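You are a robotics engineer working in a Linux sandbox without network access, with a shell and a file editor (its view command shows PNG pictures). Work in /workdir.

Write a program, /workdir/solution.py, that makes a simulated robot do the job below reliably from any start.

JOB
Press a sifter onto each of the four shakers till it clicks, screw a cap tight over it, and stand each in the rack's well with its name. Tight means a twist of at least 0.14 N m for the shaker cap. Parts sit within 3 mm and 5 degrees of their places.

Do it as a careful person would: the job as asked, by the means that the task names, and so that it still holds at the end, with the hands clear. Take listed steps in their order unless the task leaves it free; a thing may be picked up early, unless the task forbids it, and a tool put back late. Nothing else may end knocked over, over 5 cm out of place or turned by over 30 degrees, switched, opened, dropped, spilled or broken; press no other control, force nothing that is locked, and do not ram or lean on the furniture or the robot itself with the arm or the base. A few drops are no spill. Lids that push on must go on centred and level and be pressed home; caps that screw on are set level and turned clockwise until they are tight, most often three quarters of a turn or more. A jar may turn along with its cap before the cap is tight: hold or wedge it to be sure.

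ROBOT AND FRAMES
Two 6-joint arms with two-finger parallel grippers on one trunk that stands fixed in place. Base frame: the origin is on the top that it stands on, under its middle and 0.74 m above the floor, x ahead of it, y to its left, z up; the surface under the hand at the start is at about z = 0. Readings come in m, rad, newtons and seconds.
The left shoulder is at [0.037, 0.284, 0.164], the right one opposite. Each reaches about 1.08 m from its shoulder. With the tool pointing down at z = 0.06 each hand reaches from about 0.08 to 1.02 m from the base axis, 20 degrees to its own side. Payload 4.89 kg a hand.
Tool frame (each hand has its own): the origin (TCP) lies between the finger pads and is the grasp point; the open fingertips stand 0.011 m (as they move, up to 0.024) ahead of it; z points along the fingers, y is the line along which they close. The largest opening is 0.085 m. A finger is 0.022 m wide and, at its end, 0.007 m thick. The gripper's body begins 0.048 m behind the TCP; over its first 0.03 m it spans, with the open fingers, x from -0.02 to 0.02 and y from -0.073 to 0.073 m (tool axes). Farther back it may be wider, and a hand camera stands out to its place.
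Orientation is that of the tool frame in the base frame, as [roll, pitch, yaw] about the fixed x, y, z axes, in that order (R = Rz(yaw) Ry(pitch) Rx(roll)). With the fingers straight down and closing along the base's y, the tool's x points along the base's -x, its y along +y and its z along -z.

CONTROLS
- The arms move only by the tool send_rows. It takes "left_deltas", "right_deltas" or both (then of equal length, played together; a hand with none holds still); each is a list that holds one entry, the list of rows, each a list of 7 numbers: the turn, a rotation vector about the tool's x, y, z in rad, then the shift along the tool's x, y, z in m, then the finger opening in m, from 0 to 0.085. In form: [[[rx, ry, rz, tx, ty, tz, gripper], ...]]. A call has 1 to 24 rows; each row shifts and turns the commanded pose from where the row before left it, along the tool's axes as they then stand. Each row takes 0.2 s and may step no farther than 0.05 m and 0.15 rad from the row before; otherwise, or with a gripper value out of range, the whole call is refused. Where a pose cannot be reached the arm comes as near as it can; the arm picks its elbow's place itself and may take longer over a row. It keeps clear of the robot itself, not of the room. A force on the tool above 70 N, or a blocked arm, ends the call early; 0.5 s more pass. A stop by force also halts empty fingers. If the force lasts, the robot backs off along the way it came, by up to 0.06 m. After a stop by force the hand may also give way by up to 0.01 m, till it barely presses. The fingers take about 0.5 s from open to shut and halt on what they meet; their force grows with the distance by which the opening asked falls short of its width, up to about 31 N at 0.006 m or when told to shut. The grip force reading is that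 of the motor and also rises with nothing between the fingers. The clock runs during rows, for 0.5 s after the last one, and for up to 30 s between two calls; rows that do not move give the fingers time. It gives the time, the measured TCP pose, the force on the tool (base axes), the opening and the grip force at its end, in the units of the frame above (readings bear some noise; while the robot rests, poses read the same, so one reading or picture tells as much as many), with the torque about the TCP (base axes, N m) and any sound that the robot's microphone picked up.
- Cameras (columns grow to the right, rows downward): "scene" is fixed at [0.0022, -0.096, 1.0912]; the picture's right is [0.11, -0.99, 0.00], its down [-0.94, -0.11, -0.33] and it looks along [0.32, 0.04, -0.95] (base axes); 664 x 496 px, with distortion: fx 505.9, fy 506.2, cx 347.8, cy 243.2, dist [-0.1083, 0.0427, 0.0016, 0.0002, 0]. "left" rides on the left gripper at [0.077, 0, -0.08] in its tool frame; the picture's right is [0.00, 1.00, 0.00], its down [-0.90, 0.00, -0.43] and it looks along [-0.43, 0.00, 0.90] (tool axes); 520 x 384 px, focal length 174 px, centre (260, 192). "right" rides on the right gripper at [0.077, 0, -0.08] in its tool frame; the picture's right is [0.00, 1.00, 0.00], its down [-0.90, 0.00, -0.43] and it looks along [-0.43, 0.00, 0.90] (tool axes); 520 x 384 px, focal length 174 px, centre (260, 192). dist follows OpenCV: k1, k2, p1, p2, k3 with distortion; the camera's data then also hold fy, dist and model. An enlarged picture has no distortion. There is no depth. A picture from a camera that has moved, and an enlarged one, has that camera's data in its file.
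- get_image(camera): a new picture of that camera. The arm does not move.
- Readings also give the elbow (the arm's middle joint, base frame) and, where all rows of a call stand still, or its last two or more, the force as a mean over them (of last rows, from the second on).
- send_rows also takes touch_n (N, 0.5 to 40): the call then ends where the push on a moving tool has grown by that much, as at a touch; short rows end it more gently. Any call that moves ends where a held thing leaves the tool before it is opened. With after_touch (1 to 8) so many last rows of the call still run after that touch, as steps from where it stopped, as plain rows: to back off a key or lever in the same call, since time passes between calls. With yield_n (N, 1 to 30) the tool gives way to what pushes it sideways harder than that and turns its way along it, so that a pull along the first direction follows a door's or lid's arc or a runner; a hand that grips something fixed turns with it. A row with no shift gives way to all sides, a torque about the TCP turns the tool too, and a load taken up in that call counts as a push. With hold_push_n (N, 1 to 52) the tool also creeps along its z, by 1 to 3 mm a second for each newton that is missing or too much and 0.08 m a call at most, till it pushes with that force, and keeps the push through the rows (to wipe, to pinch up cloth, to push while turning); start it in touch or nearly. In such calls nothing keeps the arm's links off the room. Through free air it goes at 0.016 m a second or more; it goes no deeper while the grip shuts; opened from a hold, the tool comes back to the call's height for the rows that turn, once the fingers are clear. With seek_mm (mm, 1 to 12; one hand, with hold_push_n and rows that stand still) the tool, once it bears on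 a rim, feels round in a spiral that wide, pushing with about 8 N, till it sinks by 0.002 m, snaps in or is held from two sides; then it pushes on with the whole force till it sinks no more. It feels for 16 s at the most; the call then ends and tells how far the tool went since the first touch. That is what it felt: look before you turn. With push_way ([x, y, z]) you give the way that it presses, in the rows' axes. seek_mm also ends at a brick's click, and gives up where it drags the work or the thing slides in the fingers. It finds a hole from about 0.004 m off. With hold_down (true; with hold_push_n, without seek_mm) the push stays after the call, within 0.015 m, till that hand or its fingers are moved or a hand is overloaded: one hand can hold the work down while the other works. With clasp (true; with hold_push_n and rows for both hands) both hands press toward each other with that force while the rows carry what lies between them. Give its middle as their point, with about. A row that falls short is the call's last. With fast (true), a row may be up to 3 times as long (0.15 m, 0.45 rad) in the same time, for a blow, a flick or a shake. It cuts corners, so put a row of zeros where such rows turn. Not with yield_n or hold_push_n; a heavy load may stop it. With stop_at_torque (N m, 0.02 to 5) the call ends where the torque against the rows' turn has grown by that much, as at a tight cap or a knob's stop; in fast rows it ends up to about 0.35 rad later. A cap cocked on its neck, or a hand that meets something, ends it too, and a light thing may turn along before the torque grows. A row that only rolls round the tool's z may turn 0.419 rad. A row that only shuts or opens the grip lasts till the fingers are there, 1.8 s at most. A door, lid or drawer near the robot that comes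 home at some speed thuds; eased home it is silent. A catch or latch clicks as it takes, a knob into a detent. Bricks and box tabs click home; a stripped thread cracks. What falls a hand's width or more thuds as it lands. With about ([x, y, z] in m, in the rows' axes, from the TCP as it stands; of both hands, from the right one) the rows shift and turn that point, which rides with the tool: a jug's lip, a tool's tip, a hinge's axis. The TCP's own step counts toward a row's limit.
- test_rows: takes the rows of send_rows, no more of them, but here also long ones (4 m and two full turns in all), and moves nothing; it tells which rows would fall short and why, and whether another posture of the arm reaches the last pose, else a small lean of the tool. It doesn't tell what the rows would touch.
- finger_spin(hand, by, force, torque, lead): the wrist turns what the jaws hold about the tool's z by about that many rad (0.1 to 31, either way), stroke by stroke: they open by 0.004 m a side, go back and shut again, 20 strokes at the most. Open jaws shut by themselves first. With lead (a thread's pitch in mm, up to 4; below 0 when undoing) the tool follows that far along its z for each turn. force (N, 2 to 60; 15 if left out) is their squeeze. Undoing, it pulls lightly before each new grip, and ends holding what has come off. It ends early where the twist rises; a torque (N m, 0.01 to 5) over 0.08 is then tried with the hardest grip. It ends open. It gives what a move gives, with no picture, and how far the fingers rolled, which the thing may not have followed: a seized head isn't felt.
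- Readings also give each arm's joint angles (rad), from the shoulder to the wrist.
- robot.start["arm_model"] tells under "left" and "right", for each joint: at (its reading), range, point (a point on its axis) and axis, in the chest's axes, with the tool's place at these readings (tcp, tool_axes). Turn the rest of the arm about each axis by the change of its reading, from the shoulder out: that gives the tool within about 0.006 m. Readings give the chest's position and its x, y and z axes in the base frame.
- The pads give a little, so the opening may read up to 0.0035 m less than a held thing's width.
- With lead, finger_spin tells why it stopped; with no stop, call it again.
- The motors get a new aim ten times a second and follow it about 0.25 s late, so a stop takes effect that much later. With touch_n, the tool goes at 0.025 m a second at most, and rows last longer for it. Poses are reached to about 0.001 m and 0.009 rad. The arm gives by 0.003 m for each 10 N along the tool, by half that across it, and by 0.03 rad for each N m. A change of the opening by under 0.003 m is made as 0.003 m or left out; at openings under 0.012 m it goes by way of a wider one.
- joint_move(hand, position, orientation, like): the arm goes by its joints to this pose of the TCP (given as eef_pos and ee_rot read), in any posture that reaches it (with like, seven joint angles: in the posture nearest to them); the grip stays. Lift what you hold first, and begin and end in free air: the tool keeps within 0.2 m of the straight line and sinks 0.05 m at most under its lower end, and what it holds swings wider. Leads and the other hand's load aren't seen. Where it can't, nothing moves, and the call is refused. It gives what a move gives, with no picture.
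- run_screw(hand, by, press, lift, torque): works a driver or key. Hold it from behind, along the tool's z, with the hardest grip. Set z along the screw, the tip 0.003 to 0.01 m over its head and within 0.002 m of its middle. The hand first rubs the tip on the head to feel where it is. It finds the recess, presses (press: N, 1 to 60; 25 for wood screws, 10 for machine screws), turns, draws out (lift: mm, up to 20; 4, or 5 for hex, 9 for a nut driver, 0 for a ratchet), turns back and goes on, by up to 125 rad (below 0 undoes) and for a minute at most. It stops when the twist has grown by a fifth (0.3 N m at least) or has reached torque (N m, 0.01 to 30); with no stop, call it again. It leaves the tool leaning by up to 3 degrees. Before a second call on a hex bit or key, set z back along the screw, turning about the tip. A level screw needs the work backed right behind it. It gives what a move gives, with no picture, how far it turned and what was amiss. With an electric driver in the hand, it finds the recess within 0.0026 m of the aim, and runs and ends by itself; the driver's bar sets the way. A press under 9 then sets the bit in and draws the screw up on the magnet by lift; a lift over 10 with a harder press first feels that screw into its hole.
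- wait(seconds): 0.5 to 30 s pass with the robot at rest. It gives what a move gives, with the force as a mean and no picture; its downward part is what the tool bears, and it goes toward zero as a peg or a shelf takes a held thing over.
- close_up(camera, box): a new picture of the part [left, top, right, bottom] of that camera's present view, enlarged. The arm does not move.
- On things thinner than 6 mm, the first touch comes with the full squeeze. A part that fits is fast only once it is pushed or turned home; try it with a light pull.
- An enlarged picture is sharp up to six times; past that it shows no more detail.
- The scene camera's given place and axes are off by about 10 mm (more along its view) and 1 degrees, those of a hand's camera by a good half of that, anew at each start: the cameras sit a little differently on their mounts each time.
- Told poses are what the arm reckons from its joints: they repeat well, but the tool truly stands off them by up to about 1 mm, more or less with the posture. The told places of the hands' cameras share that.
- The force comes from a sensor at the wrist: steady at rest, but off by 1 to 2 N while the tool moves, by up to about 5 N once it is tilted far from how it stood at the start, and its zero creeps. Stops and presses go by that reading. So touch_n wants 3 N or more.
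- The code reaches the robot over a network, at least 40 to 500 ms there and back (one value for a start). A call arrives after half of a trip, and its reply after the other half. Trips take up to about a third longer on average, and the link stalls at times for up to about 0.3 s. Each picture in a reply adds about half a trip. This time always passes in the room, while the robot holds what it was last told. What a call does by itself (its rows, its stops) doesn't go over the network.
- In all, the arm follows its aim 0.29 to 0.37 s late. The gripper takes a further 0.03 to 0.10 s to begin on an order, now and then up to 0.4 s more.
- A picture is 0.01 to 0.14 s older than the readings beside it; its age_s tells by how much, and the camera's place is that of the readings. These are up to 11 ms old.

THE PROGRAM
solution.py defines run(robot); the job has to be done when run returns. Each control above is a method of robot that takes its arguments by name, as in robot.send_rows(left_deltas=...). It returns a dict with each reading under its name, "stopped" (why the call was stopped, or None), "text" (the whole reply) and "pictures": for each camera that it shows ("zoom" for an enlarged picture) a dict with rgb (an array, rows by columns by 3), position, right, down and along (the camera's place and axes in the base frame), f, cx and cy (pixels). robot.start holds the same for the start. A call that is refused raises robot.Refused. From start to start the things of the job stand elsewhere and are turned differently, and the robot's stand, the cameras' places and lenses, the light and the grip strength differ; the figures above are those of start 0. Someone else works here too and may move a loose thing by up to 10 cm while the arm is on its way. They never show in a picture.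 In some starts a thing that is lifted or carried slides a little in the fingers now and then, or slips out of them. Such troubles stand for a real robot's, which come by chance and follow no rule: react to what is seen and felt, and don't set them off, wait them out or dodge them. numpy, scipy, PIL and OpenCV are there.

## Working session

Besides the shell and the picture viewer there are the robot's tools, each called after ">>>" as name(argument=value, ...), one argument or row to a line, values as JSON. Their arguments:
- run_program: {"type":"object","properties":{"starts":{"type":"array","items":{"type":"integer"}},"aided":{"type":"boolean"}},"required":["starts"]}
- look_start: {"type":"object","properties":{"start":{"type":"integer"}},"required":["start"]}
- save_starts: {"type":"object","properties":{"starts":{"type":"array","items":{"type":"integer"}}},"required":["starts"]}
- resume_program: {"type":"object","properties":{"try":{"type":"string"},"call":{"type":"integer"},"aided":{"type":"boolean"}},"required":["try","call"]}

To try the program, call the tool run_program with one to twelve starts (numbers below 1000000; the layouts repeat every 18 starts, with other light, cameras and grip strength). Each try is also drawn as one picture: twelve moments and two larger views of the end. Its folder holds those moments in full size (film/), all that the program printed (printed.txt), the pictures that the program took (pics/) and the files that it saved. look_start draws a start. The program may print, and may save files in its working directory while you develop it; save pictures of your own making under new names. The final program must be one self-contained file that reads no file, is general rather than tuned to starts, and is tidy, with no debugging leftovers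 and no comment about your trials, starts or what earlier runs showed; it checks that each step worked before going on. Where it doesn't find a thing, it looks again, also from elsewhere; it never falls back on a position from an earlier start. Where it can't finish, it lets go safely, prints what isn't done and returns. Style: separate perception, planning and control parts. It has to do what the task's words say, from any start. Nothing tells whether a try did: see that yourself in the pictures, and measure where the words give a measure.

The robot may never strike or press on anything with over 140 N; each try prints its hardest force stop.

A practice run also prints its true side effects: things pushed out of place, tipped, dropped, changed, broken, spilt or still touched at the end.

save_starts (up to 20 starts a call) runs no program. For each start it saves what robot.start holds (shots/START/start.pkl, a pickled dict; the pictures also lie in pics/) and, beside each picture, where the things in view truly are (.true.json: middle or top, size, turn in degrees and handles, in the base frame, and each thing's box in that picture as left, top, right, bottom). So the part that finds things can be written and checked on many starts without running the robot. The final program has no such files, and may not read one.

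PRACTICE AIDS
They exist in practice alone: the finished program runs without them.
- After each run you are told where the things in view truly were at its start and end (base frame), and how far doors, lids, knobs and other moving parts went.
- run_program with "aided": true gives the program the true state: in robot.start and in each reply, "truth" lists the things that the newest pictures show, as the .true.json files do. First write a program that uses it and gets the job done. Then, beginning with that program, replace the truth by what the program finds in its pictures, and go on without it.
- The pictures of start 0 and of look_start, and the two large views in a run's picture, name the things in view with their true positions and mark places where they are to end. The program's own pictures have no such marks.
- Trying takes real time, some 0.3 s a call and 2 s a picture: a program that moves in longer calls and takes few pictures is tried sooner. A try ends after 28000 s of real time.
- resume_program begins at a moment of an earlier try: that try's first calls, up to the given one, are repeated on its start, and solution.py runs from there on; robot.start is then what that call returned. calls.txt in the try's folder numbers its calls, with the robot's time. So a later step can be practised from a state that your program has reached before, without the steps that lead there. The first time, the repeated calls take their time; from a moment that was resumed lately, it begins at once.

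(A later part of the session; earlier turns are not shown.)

View /workdir/view/a.png

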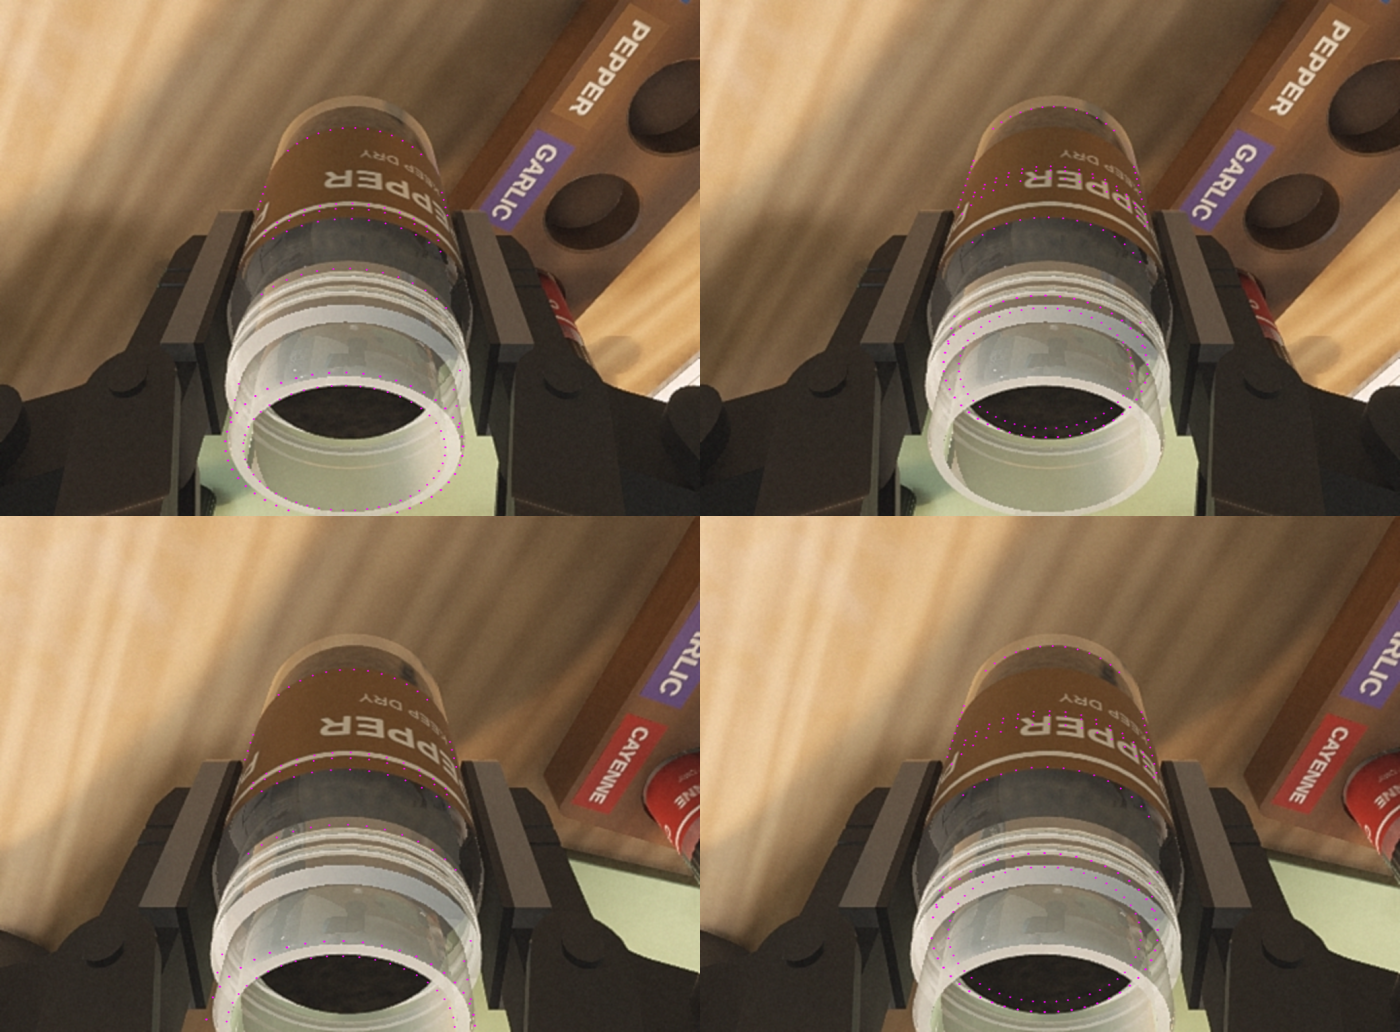

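```bash
cd /workdir && wc -l dev/p*.py
```

```text
    23 dev/p0_head.py
   360 dev/p1_model.py
   152 dev/p2a_view.py
   168 dev/p2b_edges.py
   425 dev/p2c_find.py
   212 dev/p3_plan.py
   353 dev/p3b_choose.py
   269 dev/p4_control.py
   172 dev/p4b_eyes.py
   401 dev/p5_job.py
  2535 total
```

```bash
cd /workdir && cat dev/p4_control.py
```

```text
# ============================================================================
# Control
# ============================================================================

ROW_SHIFT = 0.049
ROW_TURN = 0.148
ROW_ROLL = 0.41
TOUCH = 4.0
GUARD = 6.0
GIVE = 0.0003


class Trouble(Exception):
    """A step did not work out; the job looks again and retries."""


class NoWay(Trouble):
    """The planner knows no free way; nothing has moved."""


class Link:
    """The line to the robot: keeps the last readings and what was heard."""

    def __init__(self, robot):
        self.robot, self.last, self.sounds = robot, robot.start, []

    def call(self, control, **arguments):
        try:
            reply = getattr(self.robot, control)(**arguments)
        except self.robot.Refused as refusal:
            raise Trouble(f"a call was refused: {refusal}") from refusal
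        if "left_eef_pos" in reply:
            self.last = reply
        self.sounds += [line for line in reply["text"].splitlines() if line.startswith("heard")]
        return reply


class Arm:
    """One arm: its last readings and its moves.

    held: the part in the fingers, in the tool frame.
    retreat: while the tool is down among the things, the place to which it can go straight back.
    """

    def __init__(self, link, side):
        self.link, self.side = link, side
        self.opening, self.held, self.retreat = FULL_OPEN, None, None

    def reading(self, name):
        return np.array(self.link.last[f"{self.side}_{name}"], float)

    @property
    def pose(self):
        return frame(Rotation.from_euler("xyz", self.reading("ee_rot")).as_matrix(), self.reading("eef_pos"))

    @property
    def joints(self):
        return np.delete(self.reading("joint angles"), 2)

    @property
    def gap(self):
        return float(self.reading("finger_gap"))

    @property
    def wrench(self):
        return np.array([self.reading("ft_force"), self.reading("wrist_torque")])

    @property
    def wound(self):
        """How far the wrist is turned clockwise from its middle."""
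        return self.joints[5] * (1 if self.side == "right" else -1)

    @property
    def load(self):
        """The held part in the base frame."""
        return self.held.moved(self.pose)

    @property
    def stance(self):
        return Stance(self.side, self.joints, self.gap, self.held)

    def row(self, spin=(0, 0, 0), shift=(0, 0, 0)):
        return [float(value) for value in (*spin, *shift, self.opening)]

    def rows_through(self, poses, step):
        """Rows from the present pose through the given ones; they start and end gently."""
        rows, last = [], self.pose
        for index, pose in enumerate(poses):
            if index + 1 < len(poses):
                leap = np.linalg.inv(last) @ poses[index + 1]
                ease = min(1.0, 0.5 + 0.25 * len(rows))
                if (np.linalg.norm(leap[:3, 3]) < step * ease
                        and np.linalg.norm(turn_vector(leap[:3, :3])) < 0.98 * ROW_TURN * ease):
                    continue
            for stop in between(last, pose, min(ROW_SHIFT, 1.1 * step), ROW_TURN):
                change = np.linalg.inv(last) @ stop
                rows.append(self.row(turn_vector(change[:3, :3]), change[:3, 3]))
                last = stop
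        return rows

    def send(self, rows, **options):
        """Play rows; gives why they were stopped, or None."""
        for first in range(0, len(rows), 24):
            stopped = self.link.call("send_rows", **{f"{self.side}_deltas": [rows[first:first + 24]]}, **options)["stopped"]
            if self.held and not self.spans(self.held):
                lost, self.held = self.held, None
                raise Trouble(f"the {lost.label} slipped out of the {self.side} hand")
            if stopped:
                return stopped
        return None

    def rest(self, count, **options):
        return self.send([self.row()] * count, **options)

    def miss(self, target):
        pose = self.pose
        return np.linalg.norm(pose[:3, 3] - target[:3, 3]), np.linalg.norm(turn_vector(pose[:3, :3].T @ target[:3, :3]))

    def follow(self, poses, step=0.045, **options):
        target = poses[-1]
        for _ in range(2):
            stopped = self.send(self.rows_through(poses, step), **options)
            distance, angle = self.miss(target)
            if not stopped and distance < 0.004 and angle < 0.05:
                return
            if stopped or distance > 0.02 or angle > 0.1:
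                break
            poses = [target]
        raise Trouble(f"the {self.side} arm did not arrive ({stopped or 'it fell short'})")

    def line(self, target, step=0.03, **options):
        self.follow(between(self.pose, target, 0.005, 0.03), step, **options)

    def settle(self, target):
        """Go straight to a pose and take out what error remains."""
        for _ in range(3):
            distance, angle = self.miss(target)
            if distance < 0.0004 and angle < 0.008:
                break
            self.line(target)

    def shift(self, shift):
        """A row that shifts the tool along the base axes."""
        return self.row(shift=shift @ self.pose[:3, :3])

    def bring(self, foot):
        """Hold the part upright with its foot exactly at a point.

        The joints stick on very small steps, so each correction goes by way of the same small loop.
        """
        aside = np.array([0.002, 0.002, 0.0])
        self.line(posing(self.pose, self.held, self.held.standing(foot)))
        for _ in range(4):
            error = foot - self.load.foot
            if np.linalg.norm(error[:2]) < 0.0003:
                break
            self.send([self.shift(step) for step in (error + aside + 0.003 * UP, -aside, -0.002 * UP, -0.001 * UP)])

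    def touch(self, depth, step=0.001):
        """Go slowly down by a depth at most; True if something was met on the way."""
        return bool(self.send([self.shift(-step * UP)] * math.ceil(depth / step), touch_n=TOUCH))

    def steady_wrench(self):
        """The force on the tool and the torque about the held part's foot, as the mean of a few readings."""
        readings = []
        for _ in range(2):
            self.rest(2)
            readings.append(self.wrench)
        force, torque = np.mean(readings, 0)
        return np.array([force, torque - np.cross(self.load.foot - self.pose[:3, 3], force)])

    def sink(self, height):
        """Lower the held part till it bears on something; True if its foot is then at about a height."""
        for _ in range(3):
            free = self.wrench[0, 2]
            if not self.touch(self.load.foot[2] - height + 0.006):
                raise Trouble(f"the {self.held.label} met nothing")
            if abs(self.load.foot[2] - height) < 0.002:
                return True
            self.send([self.shift(-0.002 * UP), self.row(), self.row()])
            if self.wrench[0, 2] - free > 2:
                break
        return abs(self.load.foot[2] - height) < 0.003

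    def ease_off(self):
        """Rise till the tool no longer presses down."""
        self.send([self.shift(UP * GIVE * max(self.wrench[0, 2] - 2, 0) / 2)] * 2)

    def roll(self, angle):
        count = math.ceil(abs(angle) / ROW_ROLL)
        if count and self.send([self.row(UP * angle / count)] * count):
            raise Trouble(f"the {self.side} wrist was blocked")

    def screw(self, angle, lead=0.0, **options):
        """Turn the held part clockwise about its own axis, and advance by the lead for each turn."""
        count, inward = math.ceil(angle / ROW_TURN), -self.held.axis
        step = inward * angle / count
        return self.send([self.row(step, step * lead / math.tau)] * count, about=self.held.top.tolist(), **options)

    def spans(self, part):
        return -0.005 < self.gap - 2 * part.radius < 0.002

    def grip(self, opening):
        if opening != self.opening:
            self.opening = opening
            self.rest(1)

    def seize(self, part):
        """Shut the fingers on a part; they centre it between them."""
        self.grip(0.0)
        if not self.spans(part):
            raise Trouble(f"the {self.side} hand missed the {part.label}")
        held = part.moved(np.linalg.inv(self.pose))
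        if held.kind != "shaker" and held.axis[2] > 0:
            held = held.reversed()
        self.held = replace(held, centre=held.centre * [1, 0, 1], axis=unit(held.axis * [1, 0, 1]))

    def release(self):
        """Open the fingers a little; gives the part as it was left."""
        part, self.held = self.load, None
        self.grip(2 * part.radius + RELEASE)
        return part

    def back_out(self):
        if self.retreat is not None:
            self.line(frame(self.pose[:3, :3], self.retreat))
            self.retreat = None


class Mover:
    """Moves the two arms about above the things."""

    def __init__(self, link, planner):
        self.planner = planner
        self.arms = {side: Arm(link, side) for side in SIDES}

    def other(self, arm):
        return self.arms[SIDES[arm.side == "left"]]

    def travel(self, arm, pose):
        arm.back_out()
        distance, angle = arm.miss(pose)
        if distance > 0.002 or angle > 0.01:
            path = self.planner.route(arm.stance, self.planner.solve(arm.side, pose)[0], self.other(arm).stance)
            if path is None:
                raise NoWay(f"the {arm.side} arm has no free way")
            arm.follow(path)

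    def park(self, arm):
        self.travel(arm, parking(arm.side))

    def park_both(self):
        first, second = self.arms.values()
        with contextlib.suppress(NoWay):
            self.park(first)
        self.park(second)
        self.park(first)

    def go(self, arm, pose):
        """Take one arm to a pose, with the other one out of its way."""
        self.park(self.other(arm))
        self.travel(arm, pose)

    def enter(self, arm, entry):
        """Go to a pose from which the tool will go down among the things."""
        self.go(arm, entry)
        arm.retreat = entry[:3, 3]
```

```bash
cd /workdir && cat dev/p4b_eyes.py
```

```text
# ============================================================================
# Looking
# ============================================================================

TILES = ((0, 0.05, 0.56, 0.61), (0.44, 0.05, 1, 0.61))
STATIONS = ((0.45, 0.38, 0.35, 0), (0.32, 0.40, 0.30, 0.3), (0.27, 0.14, 0.30, 0.3), (0.40, 0.12, 0.35, 0))
NOOKS = ((0.25, 0.52), (0.45, 0.5), (0.6, 0.35), (0.4, 0.12), (0.2, 0.08), (0.02, 0.17), (0.17, 0.32))
CLEAR_EDGES = {"shaker": 0.25, "sifter": 0.31, "cap": 0.33, "rack": 0.2}


class Eyes:
    """Takes pictures with the hand cameras and measures single things in them."""

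    def __init__(self, link, mover):
        self.link, self.mover, self.world = link, mover, mover.planner.world
        self.cameras = {side: Camera() for side in SIDES}
        self.first = {side: (View(link.last["pictures"][side], self.cameras[side], self.body()), arm.pose)
                      for side, arm in mover.arms.items()}

    def body(self):
        return np.vstack([self.mover.planner.body(arm.stance) for arm in self.mover.arms.values()])

    def shot(self, arm, box, near=False):
        """An enlarged picture; if it is of something near, only the hand can be in the way."""
        reply = self.link.call("close_up", camera=arm.side, box=[round(edge) for edge in box])
        body = self.mover.planner.hand(arm.stance) if near else self.body()
        view = View(reply["pictures"]["zoom"], self.cameras[arm.side], body)
        if arm.held:
            hide_part([view], arm.load)
        return view

    def tiles(self, arm):
        return [self.shot(arm, np.multiply(tile, np.tile(self.first[arm.side][0].size, 2))) for tile in TILES]

    def zoom(self, arm, point, radius, near=True):
        """An enlarged picture of what lies round a point."""
        view, tool = self.first[arm.side]
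        point = apply(tool @ np.linalg.inv(arm.pose), point)
        depth = (point - view.eye) @ view.pose[:3, 2]
        half = view.size * np.clip(view.focal * radius / depth / view.size[1], 1 / 12, 1 / 2)
        corner = np.clip(view.project(point) - half, 0, view.size - 2 * half)
        return self.shot(arm, [*corner, *(corner + 2 * half)], near)

    def sees(self, arm, part):
        """The part as a new picture shows it on the table, near where it was; None if it isn't there."""
        view = self.zoom(arm, part.centre, 0.065 if part.kind == "shaker" else 0.05)
        found, strength = inspect(part, view, self.world)
        return found if strength > CLEAR_EDGES[part.kind] else None

    def check_part(self, arm, part):
        """Measure a part on the table afresh; the world takes the result."""
        found = self.sees(arm, part)
        if not found:
            raise Trouble(f"the {part.label} is not where it was")
        self.world.replace(part, found)
        return found

    def check_held(self, arm):
        """Measure how the held part sits in the fingers."""
        view = self.zoom(arm, arm.load.centre, 0.055 if arm.held.kind == "shaker" else 0.035)
        view.unmask()
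        held, strength = measure_held(arm.held, view, arm.pose)
        if strength < CLEAR_EDGES["shaker"]:
            raise Trouble(f"the {held.label} does not sit well in the fingers")
        arm.held = held

    def check_rack(self, arm):
        """Measure the rack afresh; the shakers in its wells follow."""
        world = self.world
        view = self.zoom(arm, apply(world.rack.pose, UP * RACK[2]), 0.12)
        racked = [part for part in world.of_kind("shaker") if world.in_well(part)]
        for part in world.of_kind("shaker"):
            hide_part([view], part)
        pose, strength = fit(SHAPES["rack"], world.rack.pose, [view], leeway(0.004, spin=0.02), 0.008)
        if strength < CLEAR_EDGES["rack"]:
            raise Trouble("the rack is not where it was")
        world.rack.pose = pose
        for part in racked:
            world.replace(part, part.standing(world.well(part.name)))


class Survey:
    """Looks over the whole table and fills in the world."""

    def __init__(self, eyes, mover, chooser):
        self.eyes, self.mover, self.chooser, self.world = eyes, mover, chooser, eyes.world

    def run(self, shakers, setbacks):
        """The more setbacks there were, the harder it looks; the looks into the nooks come from elsewhere each time."""
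        thorough, aside = setbacks > 2, 0.07 * min(setbacks, 1) * heading(2.4 * setbacks)[:2]
        views = self.tour([functools.partial(self.from_station, values) for values in STATIONS])
        for camera in self.eyes.cameras.values():
            if camera.wood is None:
                camera.wood = wood_tone([view for view in views if view.camera is camera])
        if not self.read(views, shakers, False) or thorough:
            views += self.tour([functools.partial(self.into_nook, nook + aside) for nook in NOOKS])
            if not self.read(views, shakers, False) or thorough:
                self.read(views, shakers, True)

    def tour(self, looks):
        views = []
        for arm in self.mover.arms.values():
            for look in looks:
                views += look(arm)
            self.mover.park(arm)
        return views

    def reach(self, arm, pose):
        """Go to a pose if there is one and a way leads to it."""
        try:
            if pose is not None:
                self.mover.go(arm, pose)
        except NoWay:
            return False
        return pose is not None

    def from_station(self, values, arm):
        return self.eyes.tiles(arm) if self.reach(arm, station(arm.side, *values)) else []

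    def into_nook(self, nook, arm):
        point = station(arm.side, *nook, 0)[:3, 3]
        pose = self.chooser.viewpoint(arm.stance, point, 0.24)
        return [self.eyes.zoom(arm, point, 0.16, near=False)] if self.reach(arm, pose) else []

    def over_rack(self, yaw, arm):
        point = apply(self.world.rack.pose, UP * RACK[2])
        pose = self.chooser.viewpoint(arm.stance, point, 0.125, yaw + np.array([0, -0.3, 0.3]), [0])
        return [self.eyes.zoom(arm, point, 0.11, near=False)] if self.reach(arm, pose) else []

    def read(self, views, shakers, thorough):
        """Fill in the world from pictures; True if they show all that the job needs."""
        world = self.world
        if not self.read_fixtures(views):
            return False
        if not world.wells:
            self.calibrate(views)
            self.read_fixtures(views)
            world.wells = name_wells(views, world.rack.pose)
        if not world.wells:
            raise Trouble("the rack's tags do not show clearly")
        world.near, world.far, world.right, world.left = find_table(views) or (world.near, world.far, world.right, world.left)
        world.boards = find_boards(views)
        held = [arm.held for arm in self.mover.arms.values() if arm.held]
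        world.parts = find_parts(views, world, shakers, held, thorough)
        world.push_back_walls()
        parts = world.parts + held
        return sum(part.kind == "shaker" for part in parts) == len(shakers) and not lacking(parts, shakers)

    def read_fixtures(self, views):
        world = self.world
        for view in views:
            view.unmask()
        leaflet = find_leaflet(views)
        if leaflet:
            world.leaflet = [leaflet]
            for view in views:
                view.hide(leaflet.corners(0.005))
        pose = find_rack(views, world)
        if pose is not None:
            world.rack = Box(fit(SHAPES["rack"], pose, views, leeway(0.005, spin=0.03), 0.01)[0], RACK)
        return pose is not None

    def calibrate(self, views):
        """Find how each camera sits on its mount, from near and far views of the rack."""
        near = self.tour([functools.partial(self.over_rack, yaw) for yaw in (-2.4, -1.2, 0, 1.2, 2.4)])
        for side, camera in self.eyes.cameras.items():
            misfit = calibrate(camera, [view for view in near + views if view.camera is camera], self.world.rack.pose)
            if misfit > 0.001:
                camera.error = np.zeros(6)
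                raise Trouble(f"the {side} camera's pictures of the rack do not agree")
```

```bash
cd /workdir && cat dev/p5_job.py
```

```text
# ============================================================================
# Job
# ============================================================================

ROUNDS = 14
HOVER = 0.155
# Height of a sifter's or cap's lower edge above the shaker's foot when it has found the neck.
SEAT = {"sifter": 0.0742, "cap": 0.0679}
PITCH = 0.0032
CAP_GRIP = 0.003
TIGHT = 0.14
TIGHT_AIM = 0.20
SEAT_STIFFNESS = 0.5


class Handling:
    """Picks parts up and puts them down."""

    def __init__(self, mover, eyes, chooser):
        self.mover, self.eyes, self.chooser, self.world = mover, eyes, chooser, eyes.world

    @property
    def stances(self):
        return [arm.stance for arm in self.mover.arms.values()]

    def best_grasp(self, parts):
        plans = [(self.chooser.grasp(part, self.stances), part) for part in parts]
        return min((pair for pair in plans if pair[0]), key=lambda pair: pair[0].cost, default=(None, None))

    def get_at(self, parts):
        """The handiest of some parts and its grasp. If there is none, a lying shaker is rolled clear or room is made."""
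        for _ in range(8):
            plan, part = self.best_grasp(parts)
            if plan:
                return plan, part
            if parts[0].kind == "shaker" and parts[0].lying and (rolling := self.chooser.rolling(parts[0], self.stances)):
                parts = [self.roll(parts[0], *rolling)]
            elif not self.make_room(parts):
                break
        raise Trouble(f"no hand can get at the {parts[0].label}")

    def roll(self, shaker, way, plan):
        """Roll a lying shaker one stroke under the shut fingertips; gives it as it then lies."""
        arm = self.mover.arms[plan.side]
        with self.chooser.trying(plan.pose):
            arm.grip(0.0)
            self.mover.enter(arm, plan.entry)
            known, shaker = shaker, self.eyes.check_part(arm, shaker)
            if np.linalg.norm(shaker.centre - known.centre) > 0.002:
                return shaker
            arm.line(shifted(plan.pose, UP * 0.008), 0.01, touch_n=GUARD)
            if not arm.touch(0.016):
                raise Trouble(f"the fingertips did not meet the {shaker.label}")
            arm.send([arm.shift(way * STROKE / 18)] * 18 + [arm.row()] * 2, hold_push_n=5, push_way=(-arm.pose[2, :3]).tolist())
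            arm.send([arm.shift(UP * 0.001)] * 8)
            arm.back_out()
        rolled = shaker.moved(frame(position=way * STROKE / 2))
        self.world.replace(shaker, rolled)
        return self.eyes.check_part(arm, rolled)

    def pick(self, parts):
        """Take the handiest of some parts and lift it clear; gives the arm that holds it."""
        plan, part = self.get_at(parts)
        arm = self.mover.arms[plan.side]
        with self.chooser.trying(plan.pose):
            for _ in range(3):
                self.mover.go(arm, plan.entry)
                known, part = part, self.eyes.check_part(arm, part)
                plan = self.chooser.grasp(part, [arm.stance])
                if not plan:
                    raise Trouble(f"the {arm.side} hand can't get at the {part.label}")
                if np.linalg.norm(part.centre - known.centre) < 0.005 and arm.miss(plan.entry)[0] < 0.03:
                    break
            self.mover.enter(arm, plan.entry)
            arm.grip(plan.gap)
            arm.line(plan.pose, 0.01, touch_n=GUARD)
            arm.settle(plan.pose)
            arm.seize(part)
        self.world.replace(part, None)
        self.lift(arm)
        return arm

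    def lift(self, arm):
        clear = self.chooser.planner.way_out(arm.stance, arm.pose, self.mover.other(arm).stance, [self.world.rack])
        arm.retreat = arm.retreat + UP * arm.held.height if clear is None else clear[:3, 3]
        arm.back_out()

    def make_room(self, parts):
        """Move away the nearest thing that may be in the way of one of the parts; True if there was one."""
        def apart(other):
            return min(np.linalg.norm(other.centre - part.centre) for part in parts if part is not other)

        loose = [other for other in self.world.parts if other not in parts and not self.world.in_well(other)]
        for other in sorted(loose, key=apart):
            if apart(other) < 0.2 and self.best_grasp([other])[0]:
                self.put_down(self.pick([other]))
                return True
        return False

    def put_down(self, arm):
        """Set the held part on a free spot; gives it as it then stands or lies."""
        plan = self.chooser.put_down(arm.stance)
        if not plan:
            raise Trouble(f"there is no place for the {arm.held.label}")
        goal = arm.held.moved(plan.pose)
        with self.chooser.trying(plan.pose):
            self.mover.enter(arm, plan.entry)
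            self.eyes.check_held(arm)
            pose = posing(plan.pose, arm.held, goal)
            arm.line(frame(pose[:3, :3], arm.pose[:3, 3]))
            arm.line(shifted(pose, UP * 0.012), 0.01, touch_n=GUARD)
            if not arm.touch(0.024):
                raise Trouble(f"the {arm.held.label} did not meet the table")
        goal = set_down(goal, goal.axis, self.world.ground(goal.centre), goal.centre + UP)
        self.world.replace(None, goal)
        arm.release()
        arm.back_out()
        return goal

    def feel_in(self, arm, mouth, seat, outside):
        """Lower the held part through a mouth till it meets the height of its seat; True if it did.

        Where it lands on the rim instead, the torque hints on which side. The mouth lies toward that side
        if the part goes outside the rim, and away from it if the part goes inside.
        """
        search = Search(mouth)
        for _ in range(10):
            arm.bring(search.best() + UP * 0.003)
            if arm.sink(seat):
                return True
            place, known, borne = arm.load.foot, arm.held, arm.steady_wrench()
            arm.send([arm.shift(UP * 0.003)] * 2 + [arm.shift(UP * (mouth[2] + 0.004 - place[2]))])
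            hint = np.cross(UP, (borne - arm.steady_wrench())[1]) / 0.06
            search.missed(place, (1 if outside else -1) * hint / max(1, np.linalg.norm(hint) / 1.5))
            self.eyes.check_held(arm)
            if np.linalg.norm(arm.held.centre - known.centre) > 0.002 or angle_between(arm.held.axis, known.axis) > 0.04:
                break
            arm.held = known
        return False

    def meet(self, arm, meeting, part):
        """Hold a part out in the air and grip it with the other hand too, as the part that is given; gives that arm."""
        if not meeting:
            raise Trouble("the two hands find no place to meet")
        other, (pose, grip) = self.mover.other(arm), meeting
        goal = arm.held.moved(pose)
        self.mover.go(arm, pose)
        self.eyes.check_held(arm)
        arm.settle(posing(pose, arm.held, goal))
        other.grip(2 * part.radius + RELEASE)
        self.mover.travel(other, shifted(grip, -0.08 * grip[:3, 2]))
        other.retreat = other.pose[:3, 3]
        other.line(grip, 0.01, touch_n=GUARD)
        other.settle(grip)
        other.seize(part.moved(pose))
        return other

    def turn_over(self, giver):
        """Pass a sifter or cap to the other hand, which takes it from its far side; gives that arm."""
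        meeting = self.chooser.handover(giver.stance, self.mover.other(giver).stance)
        taker = self.meet(giver, meeting, giver.held.reversed())
        giver.release()
        taker.back_out()
        return taker

    def fetch(self, parts):
        """Take one of the parts so that it hangs upright, straight under the hand."""
        for _ in range(6):
            arm = self.pick(parts)
            self.eyes.check_held(arm)
            if arm.held.flipped and angle_between(arm.held.axis, -UP) < LEVEL:
                arm = self.turn_over(arm)
                self.eyes.check_held(arm)
            if hangs_well(arm.held):
                return arm
            parts = [self.put_down(arm)]
        raise Trouble(f"the {parts[0].label} can't be taken level")


class Job:
    """The steps of the job, each with its check."""

    def __init__(self, robot):
        self.link, self.world = Link(robot), World()
        chest = np.array(robot.start["chest position"])
        planner = Planner({side: Kinematics(side, robot.start["arm_model"][side], chest) for side in SIDES}, self.world)
        self.mover, self.chooser = Mover(self.link, planner), Chooser(planner)
        self.eyes = Eyes(self.link, self.mover)
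        self.survey = Survey(self.eyes, self.mover, self.chooser)
        self.handling = Handling(self.mover, self.eyes, self.chooser)
        self.shakers = {name: Part("shaker", np.zeros(3), UP, name) for name in COLOURS}
        self.tight, self.tries, self.setbacks = set(), collections.Counter(), 0

    def run(self):
        """Work in rounds; whatever breaks one off, the next begins with a fresh look."""
        for arm in self.mover.arms.values():
            arm.retreat = np.maximum(arm.pose[:3, 3], [-np.inf, -np.inf, parking(arm.side)[2, 3]])
        for _ in range(ROUNDS):
            try:
                if self.round():
                    print("Done: all four shakers have their sifters, are capped tight and stand in their wells.")
                    return
            except Exception as trouble:
                self.setbacks += 1
                print(f"Looking again: {trouble}.")
        self.give_up()

    def round(self):
        """Look over the table and do what is left; True if nothing was."""
        self.clear_hands()
        self.survey.run(list(self.shakers.values()), self.setbacks)
        if not self.world.rack:
            raise Trouble("the rack is not in sight")
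        for arm in self.mover.arms.values():
            if arm.held:
                self.handling.put_down(arm)
        if not self.unfinished():
            return True
        while waiting := [part for part in self.world.of_kind("shaker") if part.name in self.unfinished()]:
            self.assemble(min(waiting, key=self.urgency))
        return False

    def unfinished(self):
        racked = {part.name for part in self.world.of_kind("shaker") if self.world.in_well(part)}
        return [name for name in self.shakers if name not in racked & self.tight]

    def urgency(self, shaker):
        """First what is begun, then what stands in a shoulder's way, then what is easy; last what keeps failing."""
        plan, _ = self.handling.best_grasp([shaker])
        return (self.tries[shaker.name] // 3, not shaker.fitted, not plan, not self.chooser.planner.hinders(shaker),
                plan.cost if plan else 0)

    def clear_hands(self):
        """After a broken-off step: let go of what only steadies, and get both hands above the things."""
        arms = sorted(self.mover.arms.values(), key=lambda arm: arm.pose[2, 2], reverse=True)
        if all(arm.held for arm in arms):
            arms[0].release()
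        for arm in arms:
            if not arm.held:
                arm.grip(max(arm.opening, 0.06))
            arm.back_out()
        self.mover.park_both()

    def give_up(self):
        try:
            self.clear_hands()
            for arm in self.mover.arms.values():
                if arm.held:
                    self.handling.put_down(arm)
                self.mover.park(arm)
        except Exception as trouble:
            print(f"Could not tidy up: {trouble}.")
        for name in self.unfinished():
            steps = [f"its {kind} is not on" for kind in RISE if kind not in self.shakers[name].fitted]
            steps += ["its cap is not tight"] * (name not in self.tight)
            print(f"Not done: the {name} shaker: {', '.join(steps) or 'it was not seen in its well'}.")

    def assemble(self, shaker):
        name = shaker.name
        self.tries[name] += 1
        if "cap" in shaker.fitted:
            arm = self.handling.fetch([shaker])
        else:
            self.stand_for_work(shaker)
            if "sifter" not in shaker.fitted:
                self.press_sifter(name)
            arm = self.start_cap(name)
        if name not in self.tight:
            self.tighten(arm)
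        self.stand_in_well(arm)
        self.setbacks = 0

    def stand_for_work(self, shaker):
        for _ in range(4):
            if shaker.axis[2] > math.cos(LEVEL) and self.chooser.can_work_at(shaker.foot, ignore=[shaker]):
                return
            shaker = self.handling.put_down(self.handling.pick([shaker]))
        raise Trouble(f"the {shaker.label} can't be stood up for work")

    def fit_with(self, name, kind):
        """Note that a shaker has got a sifter or a cap; gives the shaker."""
        bare = self.world.shaker(name)
        self.shakers[name] = replace(bare, fitted=(*bare.fitted, kind))
        self.world.replace(bare, self.shakers[name])
        return self.shakers[name]

    def set_on(self, kind, name):
        """Fetch a sifter or cap and lower it level onto a shaker's neck; gives the arm that holds it there."""
        if not self.world.of_kind(kind):
            raise Trouble(f"no {kind} is in sight")
        arm = self.handling.fetch(self.world.of_kind(kind))
        for _ in range(5):
            known = self.world.shaker(name)
            hover = self.chooser.hover(arm.stance, known.foot + UP * HOVER, 1.0 if kind == "cap" else 0.0)
            if hover is None:
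                raise Trouble(f"the {arm.side} hand can't get over the {known.label}")
            self.mover.enter(arm, hover)
            shaker = self.eyes.check_part(arm, known)
            self.eyes.check_held(arm)
            if shaker.tilt > LEVEL:
                raise Trouble(f"the {shaker.label} does not stand level")
            if not hangs_well(arm.held, 2 * LEVEL):
                arm = self.handling.fetch([self.handling.put_down(arm)])
            elif (np.linalg.norm(shaker.centre - known.centre) < 0.008
                    and self.handling.feel_in(arm, shaker.top, shaker.foot[2] + SEAT[kind], outside=True)):
                return arm
        raise Trouble(f"the {kind} does not find the neck of the {name} shaker")

    def press(self, arm, depth):
        """Press down in small steps till a click is heard; True if it was."""
        def clicked():
            return any("snap" in sound or "click" in sound for sound in self.link.sounds)

        self.link.sounds.clear()
        step = arm.shift(-0.0015 * UP)
        for _ in range(round(depth / 0.0015)):
            arm.send([step, arm.row()])
            if clicked():
                arm.send([step])
                break
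        arm.ease_off()
        return clicked()

    def press_sifter(self, name):
        arm = self.set_on("sifter", name)
        clicked = self.press(arm, 0.012)
        sifter = arm.release()
        if not clicked:
            arm.line(frame(arm.pose[:3, :3], self.world.shaker(name).top + UP * (fingertip(0) + 0.012)))
            arm.grip(0.0)
            clicked = arm.touch(0.014) and self.press(arm, 0.012)
        if not clicked:
            raise Trouble(f"the {sifter.label} did not click onto the {name} shaker")
        self.fit_with(name, "sifter")
        arm.back_out()

    def regrip(self, arm):
        """Let go of the cap, wind the wrist back and take the cap again, centred."""
        part = arm.release()
        level = aligning(arm.pose[:3, 2], -UP) @ arm.pose[:3, :3]
        arm.settle(frame(level, part.top + UP * CAP_GRIP))
        arm.roll(-WIND - arm.wound)
        arm.seize(part)

    def start_cap(self, name):
        """Run a cap down its thread, pressing the shaker on the table, and lift the shaker by it."""
        arm = self.set_on("cap", name)
        bare, start = self.world.shaker(name), arm.load.foot[2]
        arm.screw(WIND - arm.wound, hold_push_n=8)
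        capped = self.fit_with(name, "cap")
        self.regrip(arm)
        arm.screw(WIND - arm.wound, hold_push_n=8)
        cap, sunk = arm.held, start - arm.load.foot[2]
        arm.held = replace(capped, centre=cap.top - cap.axis * np.linalg.norm(capped.top - capped.centre), axis=cap.axis)
        self.world.replace(capped, None)
        self.handling.lift(arm)
        if self.eyes.sees(arm, bare):
            arm.held, self.shakers[name] = cap, bare
            raise Trouble(f"the cap did not take on the {bare.label}")
        if sunk < 0.003:
            print(f"The cap of the {bare.label} went down by only {sunk * 1000:.1f} mm on the table.")
        return arm

    def tighten(self, worker):
        """Turn the cap, with the shaker held fast, till the wrist reads more than the twist asked for."""
        name, zero, twists = worker.held.name, worker.wrench[1, 2], [0.0]
        meeting = self.chooser.meeting(worker.stance, self.mover.other(worker).stance)
        holder = self.handling.meet(worker, meeting, worker.held)
        while twists[-1] < TIGHT_AIM and min(twists[-5:]) < TIGHT + 0.02:
            if len(twists) > 60:
                raise Trouble(f"the cap of the {name} shaker does not get tight")
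            if WIND - worker.wound < 0.4:
                self.regrip(worker)
            worker.screw(np.clip((TIGHT_AIM + 0.01 - twists[-1]) / SEAT_STIFFNESS, 0.05, 0.36), PITCH)
            twists.append(worker.wrench[1, 2] - zero)
        worker.screw(0.08)
        self.tight.add(name)
        print(f"The {name} shaker's cap is tight: it took {min(twists[-1], TIGHT_AIM):.2f} N m or more.")
        holder.release()
        self.mover.park(holder)

    def stand_in_well(self, arm):
        name, world = arm.held.name, self.world
        for _ in range(3):
            plan = self.chooser.delivery(arm.stance, standing_poses(arm.held, world.well(name)), [world.rack])
            if not plan:
                raise Trouble(f"the {arm.side} hand can't get at the {name} well")
            self.mover.enter(arm, plan.entry)
            self.eyes.check_rack(arm)
            self.eyes.check_held(arm)
            if self.handling.feel_in(arm, world.well(name) + UP * (RACK[2] - WELL_FLOOR), WELL_FLOOR, outside=False):
                world.replace(None, arm.release().standing(world.well(name)))
                arm.back_out()
                return
        raise Trouble(f"the {name} shaker does not go into its well")


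def run(robot):
    Job(robot).run()
```

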